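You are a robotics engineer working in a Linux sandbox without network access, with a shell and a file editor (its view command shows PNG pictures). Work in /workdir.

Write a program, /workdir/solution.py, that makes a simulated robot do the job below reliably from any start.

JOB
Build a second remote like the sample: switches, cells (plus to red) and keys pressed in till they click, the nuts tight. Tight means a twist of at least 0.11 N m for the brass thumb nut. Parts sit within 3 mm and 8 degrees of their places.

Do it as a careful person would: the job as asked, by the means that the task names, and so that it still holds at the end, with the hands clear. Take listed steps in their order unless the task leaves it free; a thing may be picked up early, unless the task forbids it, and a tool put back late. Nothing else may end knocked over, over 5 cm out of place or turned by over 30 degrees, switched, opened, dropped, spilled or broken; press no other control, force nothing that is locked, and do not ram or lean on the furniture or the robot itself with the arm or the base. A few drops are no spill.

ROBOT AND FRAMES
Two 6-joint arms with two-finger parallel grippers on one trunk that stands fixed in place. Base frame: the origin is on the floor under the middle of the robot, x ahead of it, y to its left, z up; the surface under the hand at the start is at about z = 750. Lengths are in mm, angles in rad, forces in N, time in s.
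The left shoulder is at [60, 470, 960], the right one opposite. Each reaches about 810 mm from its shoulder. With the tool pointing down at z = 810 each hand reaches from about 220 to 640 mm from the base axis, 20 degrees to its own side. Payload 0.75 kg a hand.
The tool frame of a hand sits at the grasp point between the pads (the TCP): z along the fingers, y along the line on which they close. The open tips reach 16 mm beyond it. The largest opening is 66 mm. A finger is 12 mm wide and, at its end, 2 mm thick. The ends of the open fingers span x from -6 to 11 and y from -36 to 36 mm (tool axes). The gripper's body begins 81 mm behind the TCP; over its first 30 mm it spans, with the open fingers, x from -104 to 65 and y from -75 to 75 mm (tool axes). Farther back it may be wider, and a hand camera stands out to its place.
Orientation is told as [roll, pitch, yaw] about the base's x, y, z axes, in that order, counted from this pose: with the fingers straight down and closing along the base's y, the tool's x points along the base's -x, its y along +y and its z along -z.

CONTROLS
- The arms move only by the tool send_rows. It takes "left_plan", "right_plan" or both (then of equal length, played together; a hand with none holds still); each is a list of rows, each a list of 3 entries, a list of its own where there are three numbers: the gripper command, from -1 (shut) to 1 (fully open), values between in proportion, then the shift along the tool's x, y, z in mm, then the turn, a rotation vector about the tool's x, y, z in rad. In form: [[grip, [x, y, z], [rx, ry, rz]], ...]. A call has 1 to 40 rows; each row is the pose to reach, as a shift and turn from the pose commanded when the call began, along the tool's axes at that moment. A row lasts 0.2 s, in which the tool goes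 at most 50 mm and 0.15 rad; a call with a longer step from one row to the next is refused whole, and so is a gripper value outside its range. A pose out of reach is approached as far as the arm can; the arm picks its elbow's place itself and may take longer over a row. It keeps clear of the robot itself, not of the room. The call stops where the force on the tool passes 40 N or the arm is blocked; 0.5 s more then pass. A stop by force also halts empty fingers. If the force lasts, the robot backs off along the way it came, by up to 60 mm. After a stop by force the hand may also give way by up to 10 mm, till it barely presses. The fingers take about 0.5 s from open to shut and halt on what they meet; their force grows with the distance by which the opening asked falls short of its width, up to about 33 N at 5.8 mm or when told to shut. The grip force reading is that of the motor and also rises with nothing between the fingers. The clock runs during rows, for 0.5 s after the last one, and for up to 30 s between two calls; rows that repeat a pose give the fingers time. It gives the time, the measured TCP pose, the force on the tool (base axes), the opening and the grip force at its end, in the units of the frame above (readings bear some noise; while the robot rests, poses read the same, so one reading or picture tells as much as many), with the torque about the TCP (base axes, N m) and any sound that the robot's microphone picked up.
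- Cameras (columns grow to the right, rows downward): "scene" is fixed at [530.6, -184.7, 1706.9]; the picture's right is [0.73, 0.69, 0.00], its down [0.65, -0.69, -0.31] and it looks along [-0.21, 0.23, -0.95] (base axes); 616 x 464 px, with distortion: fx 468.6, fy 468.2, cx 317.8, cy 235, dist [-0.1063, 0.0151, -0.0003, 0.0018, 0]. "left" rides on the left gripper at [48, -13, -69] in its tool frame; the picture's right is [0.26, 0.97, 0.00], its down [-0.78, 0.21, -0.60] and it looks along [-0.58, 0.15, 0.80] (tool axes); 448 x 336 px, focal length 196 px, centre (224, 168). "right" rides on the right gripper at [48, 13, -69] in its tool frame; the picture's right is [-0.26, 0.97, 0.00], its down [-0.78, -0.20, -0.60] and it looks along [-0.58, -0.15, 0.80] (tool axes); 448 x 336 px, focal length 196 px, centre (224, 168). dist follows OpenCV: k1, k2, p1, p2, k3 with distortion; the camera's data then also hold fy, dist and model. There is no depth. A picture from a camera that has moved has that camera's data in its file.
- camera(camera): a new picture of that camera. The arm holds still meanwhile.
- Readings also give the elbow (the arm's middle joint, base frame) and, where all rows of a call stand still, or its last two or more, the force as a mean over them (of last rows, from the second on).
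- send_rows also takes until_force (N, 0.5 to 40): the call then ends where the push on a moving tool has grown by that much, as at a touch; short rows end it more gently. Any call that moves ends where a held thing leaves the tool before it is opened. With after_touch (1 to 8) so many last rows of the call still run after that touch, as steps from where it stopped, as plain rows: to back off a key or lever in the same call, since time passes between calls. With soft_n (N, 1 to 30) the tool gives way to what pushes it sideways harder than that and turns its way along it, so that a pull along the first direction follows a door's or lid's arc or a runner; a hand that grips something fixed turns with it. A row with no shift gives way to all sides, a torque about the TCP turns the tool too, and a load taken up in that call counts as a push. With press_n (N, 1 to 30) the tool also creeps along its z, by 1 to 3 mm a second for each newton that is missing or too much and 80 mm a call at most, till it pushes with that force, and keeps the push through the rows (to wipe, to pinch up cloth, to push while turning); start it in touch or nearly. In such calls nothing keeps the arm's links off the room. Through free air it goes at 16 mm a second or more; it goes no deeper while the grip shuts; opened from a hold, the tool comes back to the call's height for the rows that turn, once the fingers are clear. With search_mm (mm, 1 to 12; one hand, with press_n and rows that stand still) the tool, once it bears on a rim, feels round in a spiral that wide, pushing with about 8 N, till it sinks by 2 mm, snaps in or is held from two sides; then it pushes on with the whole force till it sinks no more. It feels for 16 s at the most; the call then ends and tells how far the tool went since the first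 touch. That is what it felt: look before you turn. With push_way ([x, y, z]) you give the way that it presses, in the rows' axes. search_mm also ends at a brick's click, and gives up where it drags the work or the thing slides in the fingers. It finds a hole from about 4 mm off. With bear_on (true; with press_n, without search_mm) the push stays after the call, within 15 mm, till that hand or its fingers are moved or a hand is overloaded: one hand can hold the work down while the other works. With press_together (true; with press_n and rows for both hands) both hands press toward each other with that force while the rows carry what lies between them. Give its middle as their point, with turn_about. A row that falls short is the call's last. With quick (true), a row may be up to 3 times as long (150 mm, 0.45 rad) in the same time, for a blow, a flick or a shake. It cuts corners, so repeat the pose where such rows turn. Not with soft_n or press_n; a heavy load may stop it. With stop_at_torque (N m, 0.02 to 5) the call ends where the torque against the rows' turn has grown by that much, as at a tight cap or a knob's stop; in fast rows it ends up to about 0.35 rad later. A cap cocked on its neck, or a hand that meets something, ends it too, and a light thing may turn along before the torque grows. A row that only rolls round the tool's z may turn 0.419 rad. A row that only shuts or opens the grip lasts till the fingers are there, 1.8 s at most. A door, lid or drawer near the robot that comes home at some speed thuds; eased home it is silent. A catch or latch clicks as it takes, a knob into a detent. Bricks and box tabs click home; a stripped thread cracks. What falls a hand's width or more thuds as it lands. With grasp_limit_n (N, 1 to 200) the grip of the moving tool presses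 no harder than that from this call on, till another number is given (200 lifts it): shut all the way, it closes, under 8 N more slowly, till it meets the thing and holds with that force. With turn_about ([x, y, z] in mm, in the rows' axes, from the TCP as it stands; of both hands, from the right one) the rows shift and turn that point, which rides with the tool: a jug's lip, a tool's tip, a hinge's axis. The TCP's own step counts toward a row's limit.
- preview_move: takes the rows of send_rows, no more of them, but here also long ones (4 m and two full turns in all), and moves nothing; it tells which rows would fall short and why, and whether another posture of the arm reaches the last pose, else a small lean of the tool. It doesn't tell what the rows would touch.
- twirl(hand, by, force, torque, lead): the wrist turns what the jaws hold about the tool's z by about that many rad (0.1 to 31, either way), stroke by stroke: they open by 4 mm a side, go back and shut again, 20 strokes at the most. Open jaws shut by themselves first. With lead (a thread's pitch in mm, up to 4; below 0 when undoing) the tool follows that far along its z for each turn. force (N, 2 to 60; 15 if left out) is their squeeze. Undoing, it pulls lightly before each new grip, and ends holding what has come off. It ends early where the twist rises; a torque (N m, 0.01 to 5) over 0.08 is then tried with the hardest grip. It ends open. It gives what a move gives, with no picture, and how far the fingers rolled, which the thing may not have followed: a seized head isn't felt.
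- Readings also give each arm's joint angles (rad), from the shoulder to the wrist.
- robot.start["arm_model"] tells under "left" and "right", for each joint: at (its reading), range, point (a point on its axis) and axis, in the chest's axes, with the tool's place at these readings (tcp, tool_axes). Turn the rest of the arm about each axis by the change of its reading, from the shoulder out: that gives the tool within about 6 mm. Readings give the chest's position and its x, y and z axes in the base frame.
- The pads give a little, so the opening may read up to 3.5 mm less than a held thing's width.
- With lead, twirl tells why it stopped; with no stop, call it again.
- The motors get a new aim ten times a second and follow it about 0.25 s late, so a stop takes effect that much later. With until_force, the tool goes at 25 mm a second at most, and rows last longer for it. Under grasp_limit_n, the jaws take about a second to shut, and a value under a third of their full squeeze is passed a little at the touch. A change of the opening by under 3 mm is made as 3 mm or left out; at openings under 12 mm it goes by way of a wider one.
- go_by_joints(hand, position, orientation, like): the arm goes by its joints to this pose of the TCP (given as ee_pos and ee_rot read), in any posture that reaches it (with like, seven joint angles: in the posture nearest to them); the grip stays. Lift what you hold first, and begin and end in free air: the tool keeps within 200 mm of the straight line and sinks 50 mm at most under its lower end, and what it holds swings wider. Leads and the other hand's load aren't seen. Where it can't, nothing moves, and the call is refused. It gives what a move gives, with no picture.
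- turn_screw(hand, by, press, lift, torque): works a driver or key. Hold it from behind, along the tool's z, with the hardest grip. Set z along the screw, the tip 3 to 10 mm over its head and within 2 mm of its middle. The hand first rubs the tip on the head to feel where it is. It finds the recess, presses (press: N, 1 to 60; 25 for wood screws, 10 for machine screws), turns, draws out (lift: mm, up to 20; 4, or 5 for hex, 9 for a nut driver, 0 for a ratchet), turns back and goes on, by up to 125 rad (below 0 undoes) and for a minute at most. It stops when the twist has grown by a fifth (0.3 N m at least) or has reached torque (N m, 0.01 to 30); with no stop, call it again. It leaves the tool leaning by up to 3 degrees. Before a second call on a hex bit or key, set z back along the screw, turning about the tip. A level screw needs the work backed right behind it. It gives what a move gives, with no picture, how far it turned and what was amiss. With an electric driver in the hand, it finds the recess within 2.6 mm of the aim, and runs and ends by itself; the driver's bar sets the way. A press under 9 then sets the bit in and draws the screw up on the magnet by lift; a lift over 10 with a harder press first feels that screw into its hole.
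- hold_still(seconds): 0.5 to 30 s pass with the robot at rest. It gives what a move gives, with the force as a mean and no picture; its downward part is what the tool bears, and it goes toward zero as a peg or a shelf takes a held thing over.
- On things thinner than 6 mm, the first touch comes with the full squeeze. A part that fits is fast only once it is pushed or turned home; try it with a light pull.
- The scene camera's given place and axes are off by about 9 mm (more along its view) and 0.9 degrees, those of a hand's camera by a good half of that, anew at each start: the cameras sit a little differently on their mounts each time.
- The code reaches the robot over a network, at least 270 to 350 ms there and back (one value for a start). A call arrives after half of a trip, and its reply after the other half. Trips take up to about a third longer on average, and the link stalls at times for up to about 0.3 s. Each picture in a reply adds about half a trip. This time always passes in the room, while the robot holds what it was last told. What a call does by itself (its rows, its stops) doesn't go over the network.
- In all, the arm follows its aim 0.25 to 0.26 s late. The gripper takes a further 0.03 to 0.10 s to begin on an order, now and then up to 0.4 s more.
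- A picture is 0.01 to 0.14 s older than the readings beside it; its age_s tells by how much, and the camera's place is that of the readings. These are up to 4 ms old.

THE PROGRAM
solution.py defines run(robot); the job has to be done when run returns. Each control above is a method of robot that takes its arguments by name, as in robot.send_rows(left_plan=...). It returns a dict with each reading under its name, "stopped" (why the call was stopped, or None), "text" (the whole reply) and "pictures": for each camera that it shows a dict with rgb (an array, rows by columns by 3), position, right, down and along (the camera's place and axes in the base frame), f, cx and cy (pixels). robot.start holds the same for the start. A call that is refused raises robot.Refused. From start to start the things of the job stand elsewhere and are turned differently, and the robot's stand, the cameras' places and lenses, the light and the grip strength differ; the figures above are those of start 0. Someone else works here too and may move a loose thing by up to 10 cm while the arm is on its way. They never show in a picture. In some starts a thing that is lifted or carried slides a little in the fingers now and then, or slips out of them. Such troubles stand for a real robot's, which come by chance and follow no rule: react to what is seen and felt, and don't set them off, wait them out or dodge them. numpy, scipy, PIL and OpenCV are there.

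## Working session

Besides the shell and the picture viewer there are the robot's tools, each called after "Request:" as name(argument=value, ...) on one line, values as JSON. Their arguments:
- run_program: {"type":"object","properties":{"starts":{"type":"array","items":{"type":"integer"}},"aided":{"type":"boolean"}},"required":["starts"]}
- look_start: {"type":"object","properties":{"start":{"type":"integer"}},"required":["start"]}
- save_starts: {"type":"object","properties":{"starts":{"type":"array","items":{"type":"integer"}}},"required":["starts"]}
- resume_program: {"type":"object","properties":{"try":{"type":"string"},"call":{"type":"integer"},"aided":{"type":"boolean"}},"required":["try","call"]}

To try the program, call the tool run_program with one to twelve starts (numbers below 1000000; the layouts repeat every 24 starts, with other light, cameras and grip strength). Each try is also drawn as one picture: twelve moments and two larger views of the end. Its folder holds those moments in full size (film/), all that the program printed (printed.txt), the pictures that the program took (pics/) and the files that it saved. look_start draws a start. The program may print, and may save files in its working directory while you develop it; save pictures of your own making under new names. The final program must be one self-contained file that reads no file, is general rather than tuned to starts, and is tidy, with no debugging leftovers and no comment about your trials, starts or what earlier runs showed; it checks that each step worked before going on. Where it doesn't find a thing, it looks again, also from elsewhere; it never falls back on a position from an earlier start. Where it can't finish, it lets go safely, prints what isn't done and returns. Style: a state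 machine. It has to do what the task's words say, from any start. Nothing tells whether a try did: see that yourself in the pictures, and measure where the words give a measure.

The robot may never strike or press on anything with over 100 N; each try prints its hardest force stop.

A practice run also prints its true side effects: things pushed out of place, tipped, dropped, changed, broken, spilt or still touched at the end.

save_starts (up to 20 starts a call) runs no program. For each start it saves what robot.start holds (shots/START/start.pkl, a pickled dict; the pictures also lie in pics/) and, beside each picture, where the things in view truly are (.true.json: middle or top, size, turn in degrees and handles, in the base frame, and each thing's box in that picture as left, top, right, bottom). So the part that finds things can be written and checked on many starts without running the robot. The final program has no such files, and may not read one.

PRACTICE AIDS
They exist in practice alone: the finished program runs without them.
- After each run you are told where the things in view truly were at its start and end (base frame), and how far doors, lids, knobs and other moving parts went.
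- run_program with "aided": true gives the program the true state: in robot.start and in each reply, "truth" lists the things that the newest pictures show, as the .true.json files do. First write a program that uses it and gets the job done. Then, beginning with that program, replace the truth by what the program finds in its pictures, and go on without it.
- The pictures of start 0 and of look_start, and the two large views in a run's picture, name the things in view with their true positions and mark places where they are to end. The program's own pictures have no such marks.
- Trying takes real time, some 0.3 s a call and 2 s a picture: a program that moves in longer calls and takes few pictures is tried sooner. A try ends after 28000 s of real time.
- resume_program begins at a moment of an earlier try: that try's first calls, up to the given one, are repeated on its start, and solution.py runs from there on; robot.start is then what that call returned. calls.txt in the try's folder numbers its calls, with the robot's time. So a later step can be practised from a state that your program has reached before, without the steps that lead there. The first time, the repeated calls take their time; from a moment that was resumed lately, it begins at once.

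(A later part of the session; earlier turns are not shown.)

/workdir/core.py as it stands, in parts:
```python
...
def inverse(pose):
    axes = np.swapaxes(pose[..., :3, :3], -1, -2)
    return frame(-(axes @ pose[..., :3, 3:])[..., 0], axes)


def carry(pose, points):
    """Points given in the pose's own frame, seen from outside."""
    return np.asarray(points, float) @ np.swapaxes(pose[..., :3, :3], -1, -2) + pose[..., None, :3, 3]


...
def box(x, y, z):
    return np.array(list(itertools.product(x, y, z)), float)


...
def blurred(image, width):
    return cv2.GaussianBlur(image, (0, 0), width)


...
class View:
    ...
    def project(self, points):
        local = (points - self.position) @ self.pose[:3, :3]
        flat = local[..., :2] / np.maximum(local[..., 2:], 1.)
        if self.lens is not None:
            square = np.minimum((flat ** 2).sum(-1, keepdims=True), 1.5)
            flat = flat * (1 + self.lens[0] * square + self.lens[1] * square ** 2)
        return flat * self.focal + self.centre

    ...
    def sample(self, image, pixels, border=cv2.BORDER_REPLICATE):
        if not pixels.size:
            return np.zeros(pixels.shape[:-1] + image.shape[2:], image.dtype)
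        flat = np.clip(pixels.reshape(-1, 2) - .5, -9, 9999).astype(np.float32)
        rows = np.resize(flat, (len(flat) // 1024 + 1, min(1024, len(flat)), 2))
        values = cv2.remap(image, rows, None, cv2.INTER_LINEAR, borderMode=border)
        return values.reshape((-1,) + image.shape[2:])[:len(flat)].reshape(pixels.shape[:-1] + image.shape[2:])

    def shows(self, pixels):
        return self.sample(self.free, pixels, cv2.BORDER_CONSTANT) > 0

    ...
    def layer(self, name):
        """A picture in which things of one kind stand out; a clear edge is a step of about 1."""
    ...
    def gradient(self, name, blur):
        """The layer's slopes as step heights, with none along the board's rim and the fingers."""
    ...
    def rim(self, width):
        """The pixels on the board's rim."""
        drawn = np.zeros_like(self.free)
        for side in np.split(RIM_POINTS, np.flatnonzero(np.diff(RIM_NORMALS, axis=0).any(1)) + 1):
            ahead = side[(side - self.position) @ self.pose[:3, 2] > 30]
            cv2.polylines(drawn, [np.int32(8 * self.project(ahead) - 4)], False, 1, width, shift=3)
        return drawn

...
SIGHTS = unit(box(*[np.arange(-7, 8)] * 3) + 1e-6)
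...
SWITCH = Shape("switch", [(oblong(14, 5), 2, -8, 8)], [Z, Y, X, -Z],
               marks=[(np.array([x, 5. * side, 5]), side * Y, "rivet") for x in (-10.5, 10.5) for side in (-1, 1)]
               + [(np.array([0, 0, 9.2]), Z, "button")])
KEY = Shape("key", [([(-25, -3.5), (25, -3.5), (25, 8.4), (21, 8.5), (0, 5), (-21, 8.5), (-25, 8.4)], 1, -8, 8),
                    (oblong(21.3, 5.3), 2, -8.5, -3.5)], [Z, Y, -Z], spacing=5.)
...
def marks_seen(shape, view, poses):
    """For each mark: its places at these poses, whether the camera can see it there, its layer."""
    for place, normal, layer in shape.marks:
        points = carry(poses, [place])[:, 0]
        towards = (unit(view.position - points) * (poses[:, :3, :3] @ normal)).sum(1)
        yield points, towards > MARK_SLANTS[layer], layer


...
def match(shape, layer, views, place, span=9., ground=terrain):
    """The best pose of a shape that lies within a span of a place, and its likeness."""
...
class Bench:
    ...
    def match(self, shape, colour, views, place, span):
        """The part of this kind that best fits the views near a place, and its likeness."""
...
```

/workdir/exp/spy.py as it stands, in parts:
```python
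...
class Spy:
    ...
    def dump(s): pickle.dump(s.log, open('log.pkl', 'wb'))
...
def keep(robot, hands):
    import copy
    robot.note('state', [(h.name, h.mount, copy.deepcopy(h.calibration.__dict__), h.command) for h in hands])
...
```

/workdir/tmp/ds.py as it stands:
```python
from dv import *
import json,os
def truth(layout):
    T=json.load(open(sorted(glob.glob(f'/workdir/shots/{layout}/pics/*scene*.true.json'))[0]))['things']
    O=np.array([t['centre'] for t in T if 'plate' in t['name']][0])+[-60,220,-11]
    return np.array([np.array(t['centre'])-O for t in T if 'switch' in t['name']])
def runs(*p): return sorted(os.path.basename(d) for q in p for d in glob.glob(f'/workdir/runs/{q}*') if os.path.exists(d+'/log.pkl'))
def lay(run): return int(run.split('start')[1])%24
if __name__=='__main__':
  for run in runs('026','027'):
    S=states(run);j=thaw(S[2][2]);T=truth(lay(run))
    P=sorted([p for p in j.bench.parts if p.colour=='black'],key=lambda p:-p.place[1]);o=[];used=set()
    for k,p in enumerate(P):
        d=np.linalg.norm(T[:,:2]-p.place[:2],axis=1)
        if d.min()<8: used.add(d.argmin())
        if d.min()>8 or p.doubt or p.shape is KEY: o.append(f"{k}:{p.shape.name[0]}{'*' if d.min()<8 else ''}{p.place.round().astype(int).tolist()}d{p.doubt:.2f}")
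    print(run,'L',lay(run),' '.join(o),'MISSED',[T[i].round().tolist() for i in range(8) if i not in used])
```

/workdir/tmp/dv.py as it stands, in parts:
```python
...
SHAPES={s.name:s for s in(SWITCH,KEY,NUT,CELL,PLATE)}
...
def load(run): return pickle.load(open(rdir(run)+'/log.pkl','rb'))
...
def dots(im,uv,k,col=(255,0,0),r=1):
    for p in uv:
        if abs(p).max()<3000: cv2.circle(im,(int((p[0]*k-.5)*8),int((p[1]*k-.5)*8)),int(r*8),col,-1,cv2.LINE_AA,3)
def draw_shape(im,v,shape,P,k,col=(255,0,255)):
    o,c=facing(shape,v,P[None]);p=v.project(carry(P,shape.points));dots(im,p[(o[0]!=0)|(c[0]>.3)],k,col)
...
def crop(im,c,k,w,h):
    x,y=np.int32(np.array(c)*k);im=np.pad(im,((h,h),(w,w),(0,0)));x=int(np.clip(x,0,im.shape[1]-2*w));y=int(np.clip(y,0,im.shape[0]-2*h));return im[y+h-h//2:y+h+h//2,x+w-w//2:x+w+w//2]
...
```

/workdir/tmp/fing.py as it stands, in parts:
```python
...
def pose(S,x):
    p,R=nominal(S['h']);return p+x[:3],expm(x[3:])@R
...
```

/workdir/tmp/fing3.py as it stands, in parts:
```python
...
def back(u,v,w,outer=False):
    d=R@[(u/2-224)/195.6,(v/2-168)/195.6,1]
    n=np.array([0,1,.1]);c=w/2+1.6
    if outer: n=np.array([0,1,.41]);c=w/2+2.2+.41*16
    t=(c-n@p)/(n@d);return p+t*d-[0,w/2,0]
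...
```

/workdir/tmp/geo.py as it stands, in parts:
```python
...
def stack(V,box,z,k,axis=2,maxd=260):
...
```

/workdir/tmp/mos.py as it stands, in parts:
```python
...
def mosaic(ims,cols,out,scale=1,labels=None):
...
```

```bash
cd /workdir/tmp; cat > xl.py <<'EOF'
from ds import *
P=dict(sat=.12,wrong=.4,cw=.8,topw=.3,along=.7,foreign=1.5,gain=1.35)
for sh in (SWITCH,KEY):
    sh.clear=np.ones_like(sh.bare)
    for index,corners in enumerate(sh.pieces if len(sh.pieces)>1 else []):
        planes=np.unique(ConvexHull(corners).equations.round(6),axis=0)
        heights,slants=sh.points@planes[:,:3].T+planes[:,3]-.2,(SIGHTS@planes[:,:3].T)[:,None]+1e-9
        enter=np.where(slants<0,-heights/slants,-np.inf).max(-1);leave=np.where(slants>0,-heights/slants,np.inf).min(-1)
        sh.clear&=(enter>leave)|(leave<1.5)|(sh.piece_of==index)
SWITCH.core=np.float32(box((-11,-5.5,0,5.5,11),(-2.5,2.5),(-5.5,0)))
KEY.core=np.float32(box(np.linspace(-21,21,7),(-5,5),(-1,3)))
def shading(view,blur):
    if ('sh',blur) not in view.layers:
        img=blurred(view.layer('shade'),blur);keep=cv2.erode(view.free,np.ones((3,3)))&~view.rim(int(2*blur+3))
        g=np.dstack(np.gradient(-img*np.float32(2.5*np.hypot(blur,.9)))[::-1])*keep[...,None]
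        view.layers['sh',blur]=np.dstack([g,np.clip((-.6-cv2.dilate(img,np.ones((5,5))))/.3,0,1),keep]).astype(np.float32)
    return view.layers['sh',blur]
def foreign(view):
    if 'fo' not in view.layers:
        c=blurred(view.rgb/view.white,1.);hi=c.max(-1);lo=c.min(-1)
        view.layers['fo']=np.float32(np.maximum(np.clip((hi-.62)/.2,0,1),np.clip(((hi-lo)/(hi+.1)-.15)/.1,0,1))*view.free)
    return view.layers['fo']
old=core.likeness
def parts(shape,view,poses,blur=.8):
    local=(inverse(view.pose)@poses).astype(np.float32)
    x,y,depth=np.moveaxis(local[:,:3,:3]@shape.points.T+local[:,:3,3:],1,0)
    run_x,run_y,run_depth=np.moveaxis(local[:,:3,:3]@shape.tangents.T,1,0)
    x,y=x/np.maximum(depth,1),y/np.maximum(depth,1)
    run_x,run_y=run_x-x*run_depth,run_y-y*run_depth
    length=np.hypot(run_x,run_y)+1e-6
    pixels=np.stack([x,y],-1)*np.float32(view.focal)+np.float32(view.centre)
    g=view.sample(shading(view,blur),pixels,cv2.BORDER_CONSTANT)
    across=(g[...,0]*run_y-g[...,1]*run_x)/length;along=np.abs(g[...,0]*run_x+g[...,1]*run_y)/length
    eye=((view.position-poses[:,:3,3])[:,None]@poses[:,:3,:3])[:,0].astype(np.float32)
    d=np.linalg.norm(eye,axis=1,keepdims=True)
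    front=(eye@shape.front.T-(shape.points*shape.front).sum(1))/d;back=(eye@shape.back.T-(shape.points*shape.back).sum(1))/d
    k=np.rint(7*eye/np.abs(eye).max(1,keepdims=True)+7).astype(int)@[225,15,1]
    up=poses[:,2,:3].astype(np.float32)
    return dict(across=across,along=along,dim=g[...,2],keep=g[...,3],length=np.minimum(length,1),front=front,back=back,bare=shape.bare[k],clear=shape.clear[k],rf=up@shape.front.T,rb=up@shape.back.T,pixels=pixels)
def new(shape,layer,view,poses,blur=.8):
    if layer!='dark':return old(shape,layer,view,poses,blur)
    q=parts(shape,view,poses,blur);front,back=q['front'],q['back']
    side=(front>0).astype(np.float32)-(back>0);crease=np.clip(4*np.minimum(front,back)-.5,0,1)
    rise=np.where(side>0,q['rf'],q['rb']);top=np.clip(3*rise-1.5,0,1)*q['dim']
    sign=np.where(side==0,np.clip(2*(q['rb']-q['rf']),-1,1),side*(1-top))
    a=q['across'];step=np.abs(a)*(1-(1-P['wrong'])*np.maximum(-np.sign(a)*sign,0))
    w=q['length']*q['clear']*(np.abs(side)*(1-(1-P['topw'])*top)+P['cw']*crease)
    step=np.maximum(step-P['along']*q['along'],0)
    score=P['gain']*(w*step/(step+P['sat'])).sum(1)/(.7*(w*(.5+.5*q['keep'])).sum(1)+.3*shape.girth*1.3)
    score-=P['foreign']*np.maximum(view.sample(foreign(view),view.project(carry(poses,shape.core))).mean(1)-.07,0)
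    for points,seen,mark in marks_seen(shape,view,poses):
        pixels=view.project(points);strength=np.clip(view.sample(view.layer(mark),pixels),0,1)*view.shows(pixels)
        score+=seen*(strength-.15)*(.2 if mark=='rivet' else .3)
    return score
def fat(V):
    import copy
    o=[]
    for v in V:
        v=copy.copy(v);v.rgb=v.rgb.astype(np.float32);v.layers={};o.append(v)
    return o
if __name__=='__main__':
    if 'old' not in sys.argv: core.likeness=new
    S=pickle.load(open('sites.pkl','rb'));half=int(sys.argv[1]);R={}
    for s in S[half::2]:
        for kind in('close',):
            V=fat(s[kind]);t=time.time()
            if V: R[s['name'],kind]=[match(sh,'dark',V,s['place'],sp) for sh,sp in((SWITCH,12),(KEY,20))]
    pickle.dump(R,open(f'R{sys.argv[2]}{half}.pkl','wb'))
EOF
cat > xr.py <<'EOF'
from ds import *
def rep(tag,kind='close',n=9):
    S=pickle.load(open('meta.pkl','rb'));R={};[R.update(pickle.load(open(f'R{tag}{h}.pkl','rb'))) for h in(0,1)]
    pos,neg,bad=[],[],[]
    for s in S:
        if (s['name'],kind) not in R: continue
        r=R[s['name'],kind];k=int(r[1][1]>r[0][1]);pose,sc=r[k]
        if s['lab'] in 'KS':
            d=np.linalg.norm(pose[:2,3]-s['true'][:2])
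            (pos if 'SK'[k]==s['lab'] and d<6 else bad).append((round(float(sc),2),s['name'],s['lab'],round(float(r[1-k][1]),2),round(d)))
        elif s['lab']=='N': neg.append((round(float(sc),2),s['name'],'SK'[k],pose[:3,3].round().astype(int).tolist()))
    print('pos',sorted(pos)[:n+4]);print('median',[np.median([p[0] for p in pos if p[2]==c]) for c in 'SK']);print('bad',bad);print('neg',sorted(neg)[::-1][:n])
if __name__=='__main__': rep(*sys.argv[1:3])
EOF
python3 - <<'EOF'
from ds import *
S=pickle.load(open('sites.pkl','rb'));pickle.dump([{k:v for k,v in s.items() if k not in('close','far')} for s in S],open('meta.pkl','wb'))
EOF
export OMP_NUM_THREADS=1 OPENBLAS_NUM_THREADS=1; time (python3 xl.py 0 a & python3 xl.py 1 a; wait); python3 xr.py a;  time (python3 xl.py 0 o old & python3 xl.py 1 o old; wait); python3 xr.py o
```

```text
pos [(0.45, '260:8', 'K', 0.21, 0), (0.69, '258:8', 'K', 0.58, 1), (0.7, '140@668', 'S', 0.35, 1), (0.7, '254:8', 'K', 0.55, 1), (0.74, '272:8', 'K', 0.46, 1), (0.75, '249:10', 'K', 0.64, 1), (0.76, '260:7', 'S', 0.36, 0), (0.77, '142@1114', 'K', 0.43, 6), (0.77, '255:4', 'S', 0.44, 1), (0.8, '130@1112', 'K', 0.67, 1), (0.8, '140@497', 'S', 0.36, 0), (0.8, '240:8', 'K', 0.49, 1), (0.8, '255:8', 'K', 0.54, 1)]
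median [np.float64(1.22), np.float64(0.85)]
bad [(0.69, '247:6', 'K', 0.47, 8), (0.74, '247:7', 'K', 0.55, 8), (0.86, '250:8', 'K', 0.8, 11)]
neg [(0.8, '140@703', 'K', [-101, -60, 8]), (0.68, '134@769', 'S', [187, -263, -1]), (0.58, '130@1193', 'S', [189, -255, -1]), (0.57, '142@920', 'S', [-114, 11, -5]), (0.56, '260:11', 'S', [-108, -280, -4]), (0.55, '260:0', 'S', [-114, 331, -10]), (0.5, '246:10', 'S', [-109, -76, 2]), (0.5, '140@548', 'S', [-65, -68, 8]), (0.47, '140@880', 'K', [-116, -110, 0])]
pos [(0.4, '255:8', 'K', 0.36, 2), (0.4, '272:8', 'K', 0.25, 1), (0.48, '140@668', 'S', 0.23, 1), (0.48, '260:7', 'S', 0.25, 0), (0.49, '130@957', 'K', 0.38, 0), (0.54, '135@560', 'S', 0.36, 1), (0.56, '249:10', 'K', 0.43, 1), (0.59, '140@497', 'S', 0.26, 0), (0.59, '260:8', 'K', 0.29, 1), (0.62, '258:8', 'K', 0.35, 1), (0.63, '258:0', 'S', 0.19, 0), (0.67, '140@1145', 'S', 0.25, 0), (0.68, '242:8', 'K', 0.49, 0)]
median [np.float64(0.99), np.float64(0.71)]
bad [(0.28, '247:6', 'K', 0.26, 11), (0.4, '247:7', 'K', 0.31, 8), (0.66, '250:8', 'K', 0.38, 11), (0.46, '130@1112', 'K', 0.29, 12), (0.35, '130@1120', 'K', 0.27, 11), (0.44, '130@1211', 'K', 0.32, 11), (0.68, '142@890', 'K', 0.5, 17), (0.47, '142@1114', 'K', 0.4, 16), (0.62, '142@1199', 'K', 0.47, 15)]
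neg [(0.66, '140@567', 'S', [39, -52, 8]), (0.65, '140@754', 'S', [18, -22, 8]), (0.65, '140@703', 'K', [-101, -60, 8]), (0.65, '134@769', 'S', [197, -275, -1]), (0.56, '142@928', 'S', [176, 9, -1]), (0.54, '134@1008', 'K', [-32, 51, 8]), (0.53, '142@806', 'K', [-11, 55, 9]), (0.53, '140@596', 'K', [-7, -22, 9]), (0.53, '140@548', 'K', [-32, -43, 9])]
real	1m23.141s
user	2m43.531s
sys	0m0.976s

real	1m7.757s
user	2m11.218s
sys	0m3.098s
```

```bash
cd /workdir/tmp; cat > xv.py <<'EOF'
from xl import *
tag,kind=sys.argv[1].split(':');S={s['name']:s for s in pickle.load(open('sites.pkl','rb')) if s['name'] in sys.argv[2:]};R={};[R.update(pickle.load(open(f'R{tag}{h}.pkl','rb'))) for h in(0,1)]
rows=[]
for n in sys.argv[2:]:
    r=R[n,kind];k=int(r[1][1]>r[0][1]);pose=r[k][0];sh=(SWITCH,KEY)[k];V=fat(S[n][kind])[:4]
    for v in V:
        im=big(v,2,.6);draw_shape(im,v,sh,pose,2);im=crop(im,v.project(pose[None,:3,3])[0],2,240,200).copy()
        cv2.putText(im,f"{n} {new(sh,'dark',v,pose[None])[0]:.2f} f{v.sample(foreign(v),v.project(carry(pose,sh.core))).mean():.2f}",(2,12),0,.45,(255,255,0));rows.append(im)
    rows+=[np.zeros((200,240,3),np.uint8)]*(4-len(V))
while len(rows)%8: rows.append(np.zeros((200,240,3),np.uint8))
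im=np.vstack([np.hstack(rows[i:i+8]) for i in range(0,len(rows),8)]);cv2.imwrite('a.png',im[...,::-1])
EOF
python3 xv.py a:close 260:8 250:8 247:6 134@769 130@1193 258:8 142@920 260:11 140@668 254:8
```

```text
(no output)
```

View /workdir/tmp/a.png

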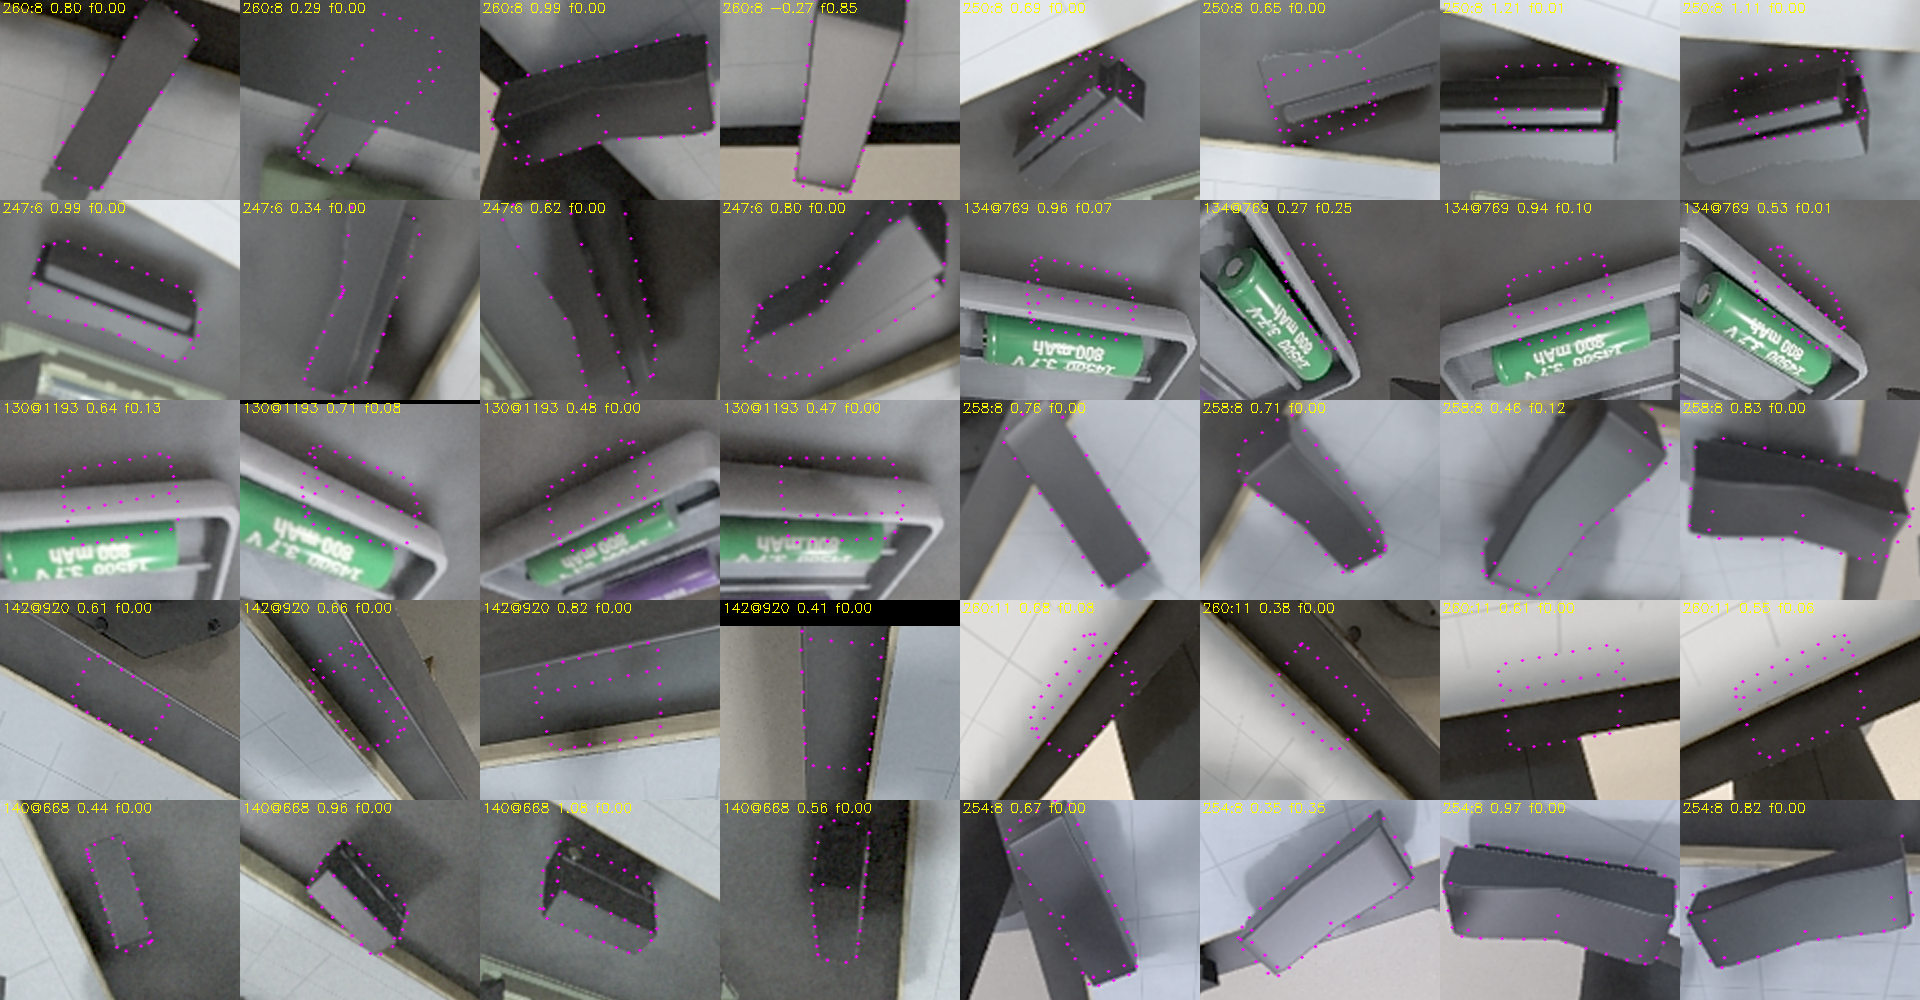

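```bash
cd /workdir/tmp; python3 - <<'EOF'
s=open('xl.py').read()
a=s.index("def new(");b=s.index("def fat(")
s=s[:a]+'''for sh in (SWITCH,KEY):
    end=np.where(np.abs(sh.tangents[:,0])>.7,0,np.sign(sh.points[:,0]));sh.groups=np.float32(np.c_[np.ones(len(end)),end<0,end>0])
oldm=core.mean_likeness
def feats(shape,views,poses,blur=.8):
    num=den=0;fo=[];mk=0
    for view in views:
        q=parts(shape,view,poses,blur);front,back=q['front'],q['back']
        side=(front>0).astype(np.float32)-(back>0);crease=np.clip(4*np.minimum(front,back)-.5,0,1)
        rise=np.where(side>0,q['rf'],q['rb']);top=np.clip(3*rise-1.5,0,1)*q['dim']
        sign=np.where(side==0,np.clip(2*(q['rb']-q['rf']),-1,1),side*(1-top))
        a=q['across'];step=np.abs(a)*(1-(1-P['wrong'])*np.maximum(-np.sign(a)*sign,0))
        w=q['length']*q['clear']*(np.abs(side)*(1-(1-P['topw'])*top)+P['cw']*crease)
        step=np.maximum(step-P['along']*q['along'],0)
        num=num+(w*step/(step+P['sat']))@shape.groups;den=den+(w*(P['mask']+(1-P['mask'])*q['keep']))@shape.groups
        fo.append(view.sample(foreign(view),view.project(carry(poses,shape.core))))
        for points,seen,mark in marks_seen(shape,view,poses):
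            pixels=view.project(points);strength=np.clip(view.sample(view.layer(mark),pixels),0,1)*view.shows(pixels)
            mk=mk+seen*(strength-.15)*(.2 if mark=='rivet' else .3)
    n=len(views);sh=num/(den+n*P['reg']*shape.groups.sum(0))
    return sh,np.array(fo),mk/n+0*sh[:,0]
def comb(sh,fo,mk):
    f=np.sort(fo.mean(-1),0);f=f[:-1].mean(0) if len(f)>1 else f[0]*.2
    return P['gain']*((1-P['ends'])*sh[:,0]+P['ends']*sh[:,1:].min(1))-P['foreign']*np.maximum(f-.03,0)+mk
P.update(mask=.5,reg=.05,ends=.45,gain=1.6)
def newm(shape,layer,views,poses,blur=.8):
    return comb(*feats(shape,views,poses,blur)) if layer=='dark' else oldm(shape,layer,views,poses,blur)
def new(shape,layer,view,poses,blur=.8): return newm(shape,layer,[view],poses,blur)
'''+s[b:]
s=s.replace("core.likeness=new","core.mean_likeness=newm").replace("for kind in('close',)","for kind in sys.argv[3].split(',')")
open('xl.py','w').write(s)
import pickle,numpy as np
from ds import *
M=pickle.load(open('meta.pkl','rb'))
for m in M:
    if m['name'] in('247:6','247:7'): m['true']=np.array([130,-15,0.])
    if m['name']=='140@703': m['lab']='near'
pickle.dump(M,open('meta.pkl','wb'))
EOF
export OMP_NUM_THREADS=1 OPENBLAS_NUM_THREADS=1; time (python3 xl.py 0 b close,far & python3 xl.py 1 b close,far; wait); python3 xr.py b; python3 xr.py b far
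```

```text
pos [(0.57, '258:8', 'K', 0.4, 0), (0.6, '260:8', 'K', 0.27, 1), (0.66, '249:10', 'K', 0.42, 1), (0.68, '255:8', 'K', 0.43, 2), (0.71, '254:8', 'K', 0.44, 1), (0.72, '240:8', 'K', 0.31, 1), (0.73, '272:8', 'K', 0.48, 1), (0.75, '242:8', 'K', 0.42, 1), (0.77, '243:7', 'K', 0.42, 1), (0.78, '250:8', 'K', 0.49, 1), (0.79, '140@668', 'S', 0.38, 1), (0.79, '255:4', 'S', 0.34, 1), (0.81, '130@1112', 'K', 0.57, 1)]
median [np.float64(1.22), np.float64(0.81)]
bad [(0.67, '247:6', 'K', 0.38, 6), (0.67, '247:7', 'K', 0.46, 6)]
neg [(0.71, '140@1135', 'K', [-100, -60, 8]), (0.5, '246:10', 'S', [-113, -72, 4]), (0.49, '134@769', 'S', [188, -271, -1]), (0.45, '260:11', 'S', [-106, -265, 7]), (0.43, '260:12', 'S', [140, -365, -1]), (0.4, '140@880', 'S', [-120, -109, -1]), (0.38, '140@1066', 'S', [-110, -155, 2]), (0.36, '140@1012', 'S', [-108, -343, -4]), (0.35, '140@548', 'S', [-65, -68, 8])]
pos [(0.63, '260:8', 'K', 0.28, 0), (0.66, '254:8', 'K', 0.4, 0), (0.68, '275:8', 'K', 0.43, 0), (0.69, '249:10', 'K', 0.58, 1), (0.7, '258:8', 'K', 0.35, 0), (0.72, '243:7', 'K', 0.54, 0), (0.72, '255:8', 'K', 0.45, 1), (0.73, '272:8', 'K', 0.4, 0), (0.74, '250:8', 'K', 0.41, 0), (0.78, '242:8', 'K', 0.52, 0), (0.8, '244:9', 'K', 0.44, 0), (0.82, '255:4', 'S', 0.23, 2), (0.86, '240:8', 'K', 0.36, 1)]
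median [np.float64(1.2650000000000001), np.float64(0.73)]
bad [(0.57, '247:6', 'K', 0.47, 8), (0.6, '247:7', 'K', 0.45, 7)]
neg [(0.54, '260:11', 'S', [-114, -278, -4]), (0.54, '246:3', 'S', [-107, 217, -4]), (0.54, '240:9', 'S', [-66, -408, 8]), (0.49, '246:10', 'S', [-108, -89, -4]), (0.42, '260:10', 'S', [-108, -92, -4]), (0.41, '249:9', 'S', [-97, -306, 15]), (0.4, '247:10', 'S', [-30, -417, 17]), (0.33, '260:12', 'S', [140, -364, -1]), (0.17, '260:0', 'S', [-114, 326, -14])]
real	2m29.715s
user	4m46.948s
sys	0m7.319s
```

```bash
cd /workdir/tmp; cat > xk.py <<'EOF'
from xl import *
S=[s for s in pickle.load(open('sites.pkl','rb')) if s['lab']=='K'];R={};[R.update(pickle.load(open(f'Rb{h}.pkl','rb'))) for h in(0,1)]
ims=[]
for s in S:
    if s['name'] in sys.argv[1:]:
        pose=R[s['name'],'close'][1][0]
        for v in fat(s['close']):
            q=parts(KEY,v,pose[None]);front,back=q['front'],q['back']
            side=(front>0).astype(np.float32)-(back>0);crease=np.clip(4*np.minimum(front,back)-.5,0,1)
            w=(q['length']*q['clear']*(np.abs(side)+crease))[0];st=np.maximum(np.abs(q['across'])-.7*q['along'],0)[0];e=st/(st+.12)
            im=big(v,4,.6)
            for p,ww,ee in zip(q['pixels'][0],w,e):
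                if ww>.3: dots(im,[p],4,(int(255*(1-ee)),int(255*ee),0),2)
            ims.append(crop(im,v.project(pose[None,:3,3])[0],4,480,400))
mosaic(ims,4,'a.png')
EOF
python3 xk.py 258:8 240:8 255:8
```

```text
(no output)
```

View /workdir/tmp/a.png

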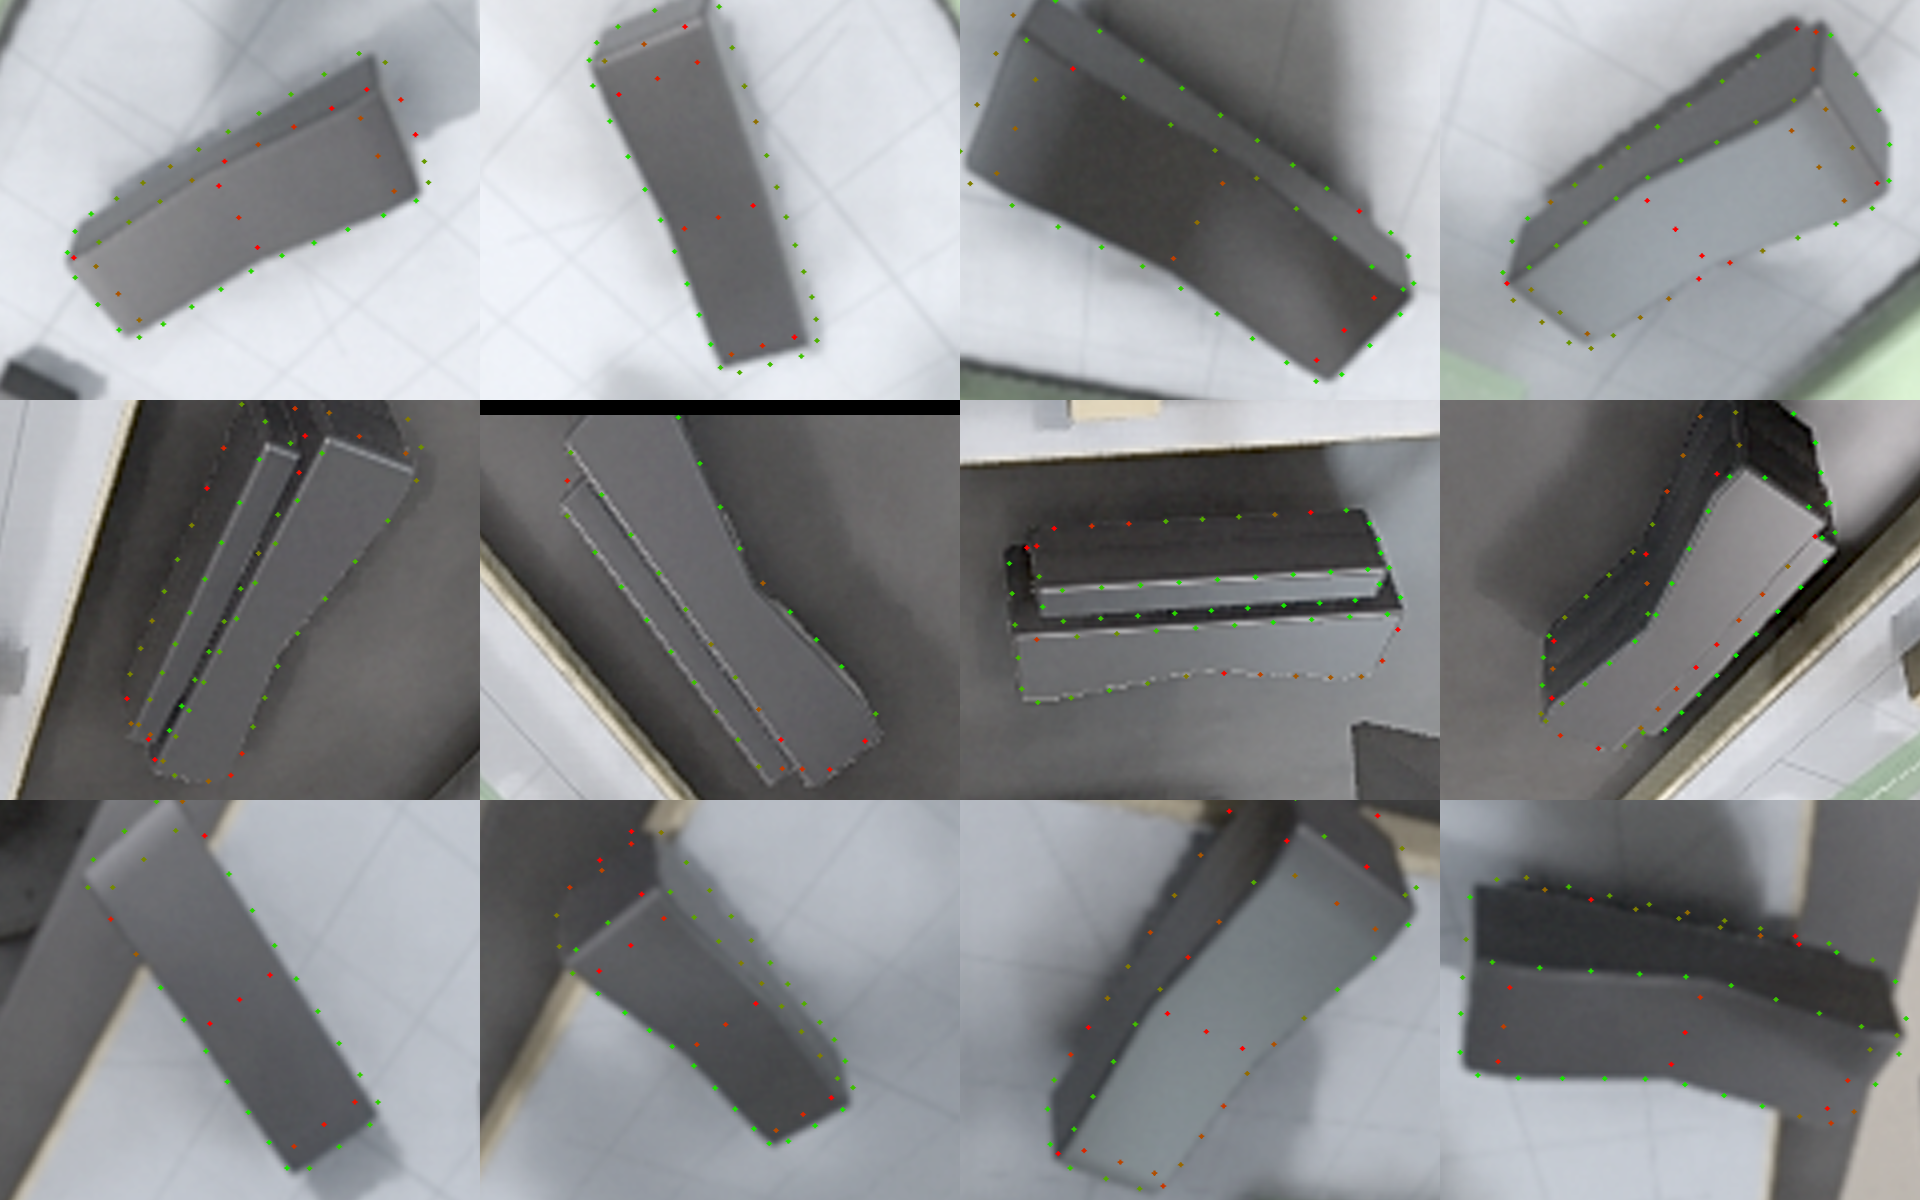

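```bash
cd /workdir/tmp; python3 - <<'EOF'
s=open('xl.py').read()
s=s.replace("crease=np.clip(4*np.minimum(front,back)-.5,0,1)","crease=np.clip(4*np.minimum(front,back)-.5,0,1)*((shape.front*shape.back).sum(1)<.5)")
open('xl.py','w').write(s)
from ds import *
M=pickle.load(open('meta.pkl','rb'))
for m in M:
    if m['name'] in('247:6','247:7'): m['true']=np.array([130,-20,0.])
    if m['name']=='140@1135': m['lab']='near'
pickle.dump(M,open('meta.pkl','wb'))
EOF
cat > xt.py <<'EOF'
from xl import *
import xl
S=pickle.load(open('sites.pkl','rb'));M={m['name']:m for m in pickle.load(open('meta.pkl','rb'))};R={};[R.update(pickle.load(open(f'R{sys.argv[1]}{h}.pkl','rb'))) for h in(0,1)]
D=[]
pp=xl.parts
for s in S:
    for kind in('close','far'):
        if (s['name'],kind) in R and M[s['name']]['lab']!='near':
            V=fat(s[kind])
            for k,sh in enumerate((SWITCH,KEY)):
                pose=R[s['name'],kind][k][0][None]
                D.append((s['name'],kind,M[s['name']]['lab']=='SK'[k],sh,[pp(sh,v,pose) for v in V],feats(sh,V,pose)[1:],M[s['name']]['lab']))
    s['close']=s['far']=None
pickle.dump([(a,b,c,d.name,*e) for a,b,c,d,*e in D],open('D.pkl','wb'))
EOF
python3 xt.py b; cat > xu.py <<'EOF'
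from xl import *
D=pickle.load(open('D.pkl','rb'))
def sc(name,Q,fm):
    shape=SHAPES[name];num=den=0
    for q in Q:
        front,back=q['front'],q['back']
        side=(front>0).astype(np.float32)-(back>0);crease=np.clip(4*np.minimum(front,back)-.5,0,1)*((shape.front*shape.back).sum(1)<.5)
        rise=np.where(side>0,q['rf'],q['rb']);top=np.clip(3*rise-1.5,0,1)*q['dim']
        sign=np.where(side==0,np.clip(2*(q['rb']-q['rf']),-1,1)*P.get('cs',1),side*(1-top))
        a=q['across'];step=np.abs(a)*(1-(1-P['wrong'])*np.maximum(-np.sign(a)*sign,0))
        w=q['length']*q['clear']*(np.abs(side)*(1-(1-P['topw'])*top)+P['cw']*crease)
        step=np.maximum(step-P['along']*q['along'],0)
        num=num+(w*step/(step+P['sat']))@shape.groups;den=den+(w*(P['mask']+(1-P['mask'])*q['keep']))@shape.groups
    return comb(num/(den+len(Q)*P['reg']*shape.groups.sum(0)),*fm)[0]
def ev(show=False):
    r=[(sc(d[3],d[4],d[5]),d[0],d[1],d[2],d[3],d[6]) for d in D];o=[]
    for kind in('close','far'):
        pos=sorted(x for x in r if x[3] and x[2]==kind);neg=sorted(x for x in r if x[5]=='N' and x[2]==kind)[::-1];oth=sorted(x for x in r if x[5]!='N' and not x[3] and x[2]==kind)[::-1]
        lo,hi,ot=(np.mean([x[0] for x in a[:5]]) for a in(pos,neg,oth));o+=[lo,hi,ot,lo/hi]
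        if show:
            for a in(pos,neg,oth):print([(round(float(x[0]),2),x[1],x[4][0]) for x in a[:7]])
    return np.array(o)
print(ev(1))
for k,vs in dict(sat=(.06,.2),wrong=(0,1),cw=(.4,1.2),topw=(.1,.6,1),along=(.3,1.2),foreign=(0,3),mask=(0,1),reg=(0,.15),ends=(.2,.7),cs=(0,)).items():
    o=P.get(k,1)
    for v in vs: P[k]=v;print(k,v,ev())
    P[k]=o
EOF
python3 xu.py
```

```text
[(0.64, '260:8', 'k'), (0.67, '247:7', 'k'), (0.67, '247:6', 'k'), (0.68, '258:8', 'k'), (0.69, '255:8', 'k'), (0.77, '272:8', 'k'), (0.77, '254:8', 'k')]
[(0.56, '246:10', 's'), (0.54, '140@1066', 's'), (0.51, '260:11', 's'), (0.49, '134@769', 's'), (0.49, '140@1040', 's'), (0.47, '246:3', 's'), (0.43, '260:12', 's')]
[(0.77, '142@890', 's'), (0.69, '142@1199', 's'), (0.65, '250:8', 's'), (0.63, '130@1112', 's'), (0.55, '130@1211', 's'), (0.52, '246:11', 's'), (0.49, '263:4', 's')]
[(0.57, '247:6', 'k'), (0.6, '247:7', 'k'), (0.66, '254:8', 'k'), (0.72, '255:8', 'k'), (0.73, '275:8', 'k'), (0.73, '272:8', 'k'), (0.74, '250:8', 'k')]
[(0.54, '240:9', 's'), (0.54, '246:3', 's'), (0.54, '260:11', 's'), (0.49, '246:10', 's'), (0.47, '249:9', 's'), (0.46, '247:10', 's'), (0.44, '260:11', 'k')]
[(0.58, '249:10', 's'), (0.54, '243:7', 's'), (0.53, '247:6', 's'), (0.52, '242:8', 's'), (0.51, '247:7', 's'), (0.46, '263:4', 's'), (0.46, '245:8', 's')]
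[0.67 0.52 0.66 1.3  0.65 0.51 0.54 1.27]
sat 0.06 [0.79 0.61 0.77 1.29 0.77 0.61 0.66 1.26]
sat 0.2 [0.57 0.45 0.58 1.26 0.55 0.45 0.44 1.24]
wrong 0 [0.6  0.51 0.62 1.18 0.6  0.5  0.52 1.21]
wrong 1 [0.73 0.54 0.7  1.34 0.7  0.55 0.6  1.28]
cw 0.4 [0.65 0.51 0.66 1.27 0.63 0.52 0.56 1.21]
cw 1.2 [0.69 0.52 0.66 1.31 0.67 0.51 0.52 1.31]
topw 0.1 [0.67 0.52 0.67 1.3  0.66 0.52 0.54 1.27]
topw 0.6 [0.67 0.52 0.65 1.29 0.65 0.51 0.53 1.28]
topw 1 [0.67 0.52 0.65 1.28 0.65 0.5  0.52 1.28]
along 0.3 [0.71 0.58 0.75 1.23 0.71 0.57 0.61 1.25]
along 1.2 [0.62 0.46 0.59 1.34 0.58 0.47 0.47 1.25]
foreign 0 [0.67 0.54 0.67 1.25 0.65 0.53 0.54 1.23]
foreign 3 [0.67 0.51 0.66 1.31 0.62 0.51 0.54 1.23]
mask 0 [0.68 0.53 0.67 1.29 0.67 0.55 0.57 1.23]
mask 1 [0.66 0.51 0.65 1.3  0.63 0.49 0.51 1.29]
reg 0 [0.8  0.57 0.72 1.4  0.77 0.57 0.6  1.34]
reg 0.15 [0.51 0.44 0.58 1.14 0.49 0.45 0.44 1.08]
ends 0.2 [0.72 0.59 0.74 1.22 0.69 0.55 0.56 1.26]
ends 0.7 [0.63 0.48 0.6  1.3  0.6  0.51 0.56 1.17]
cs 0 [0.68 0.52 0.67 1.29 0.66 0.53 0.56 1.26]
```

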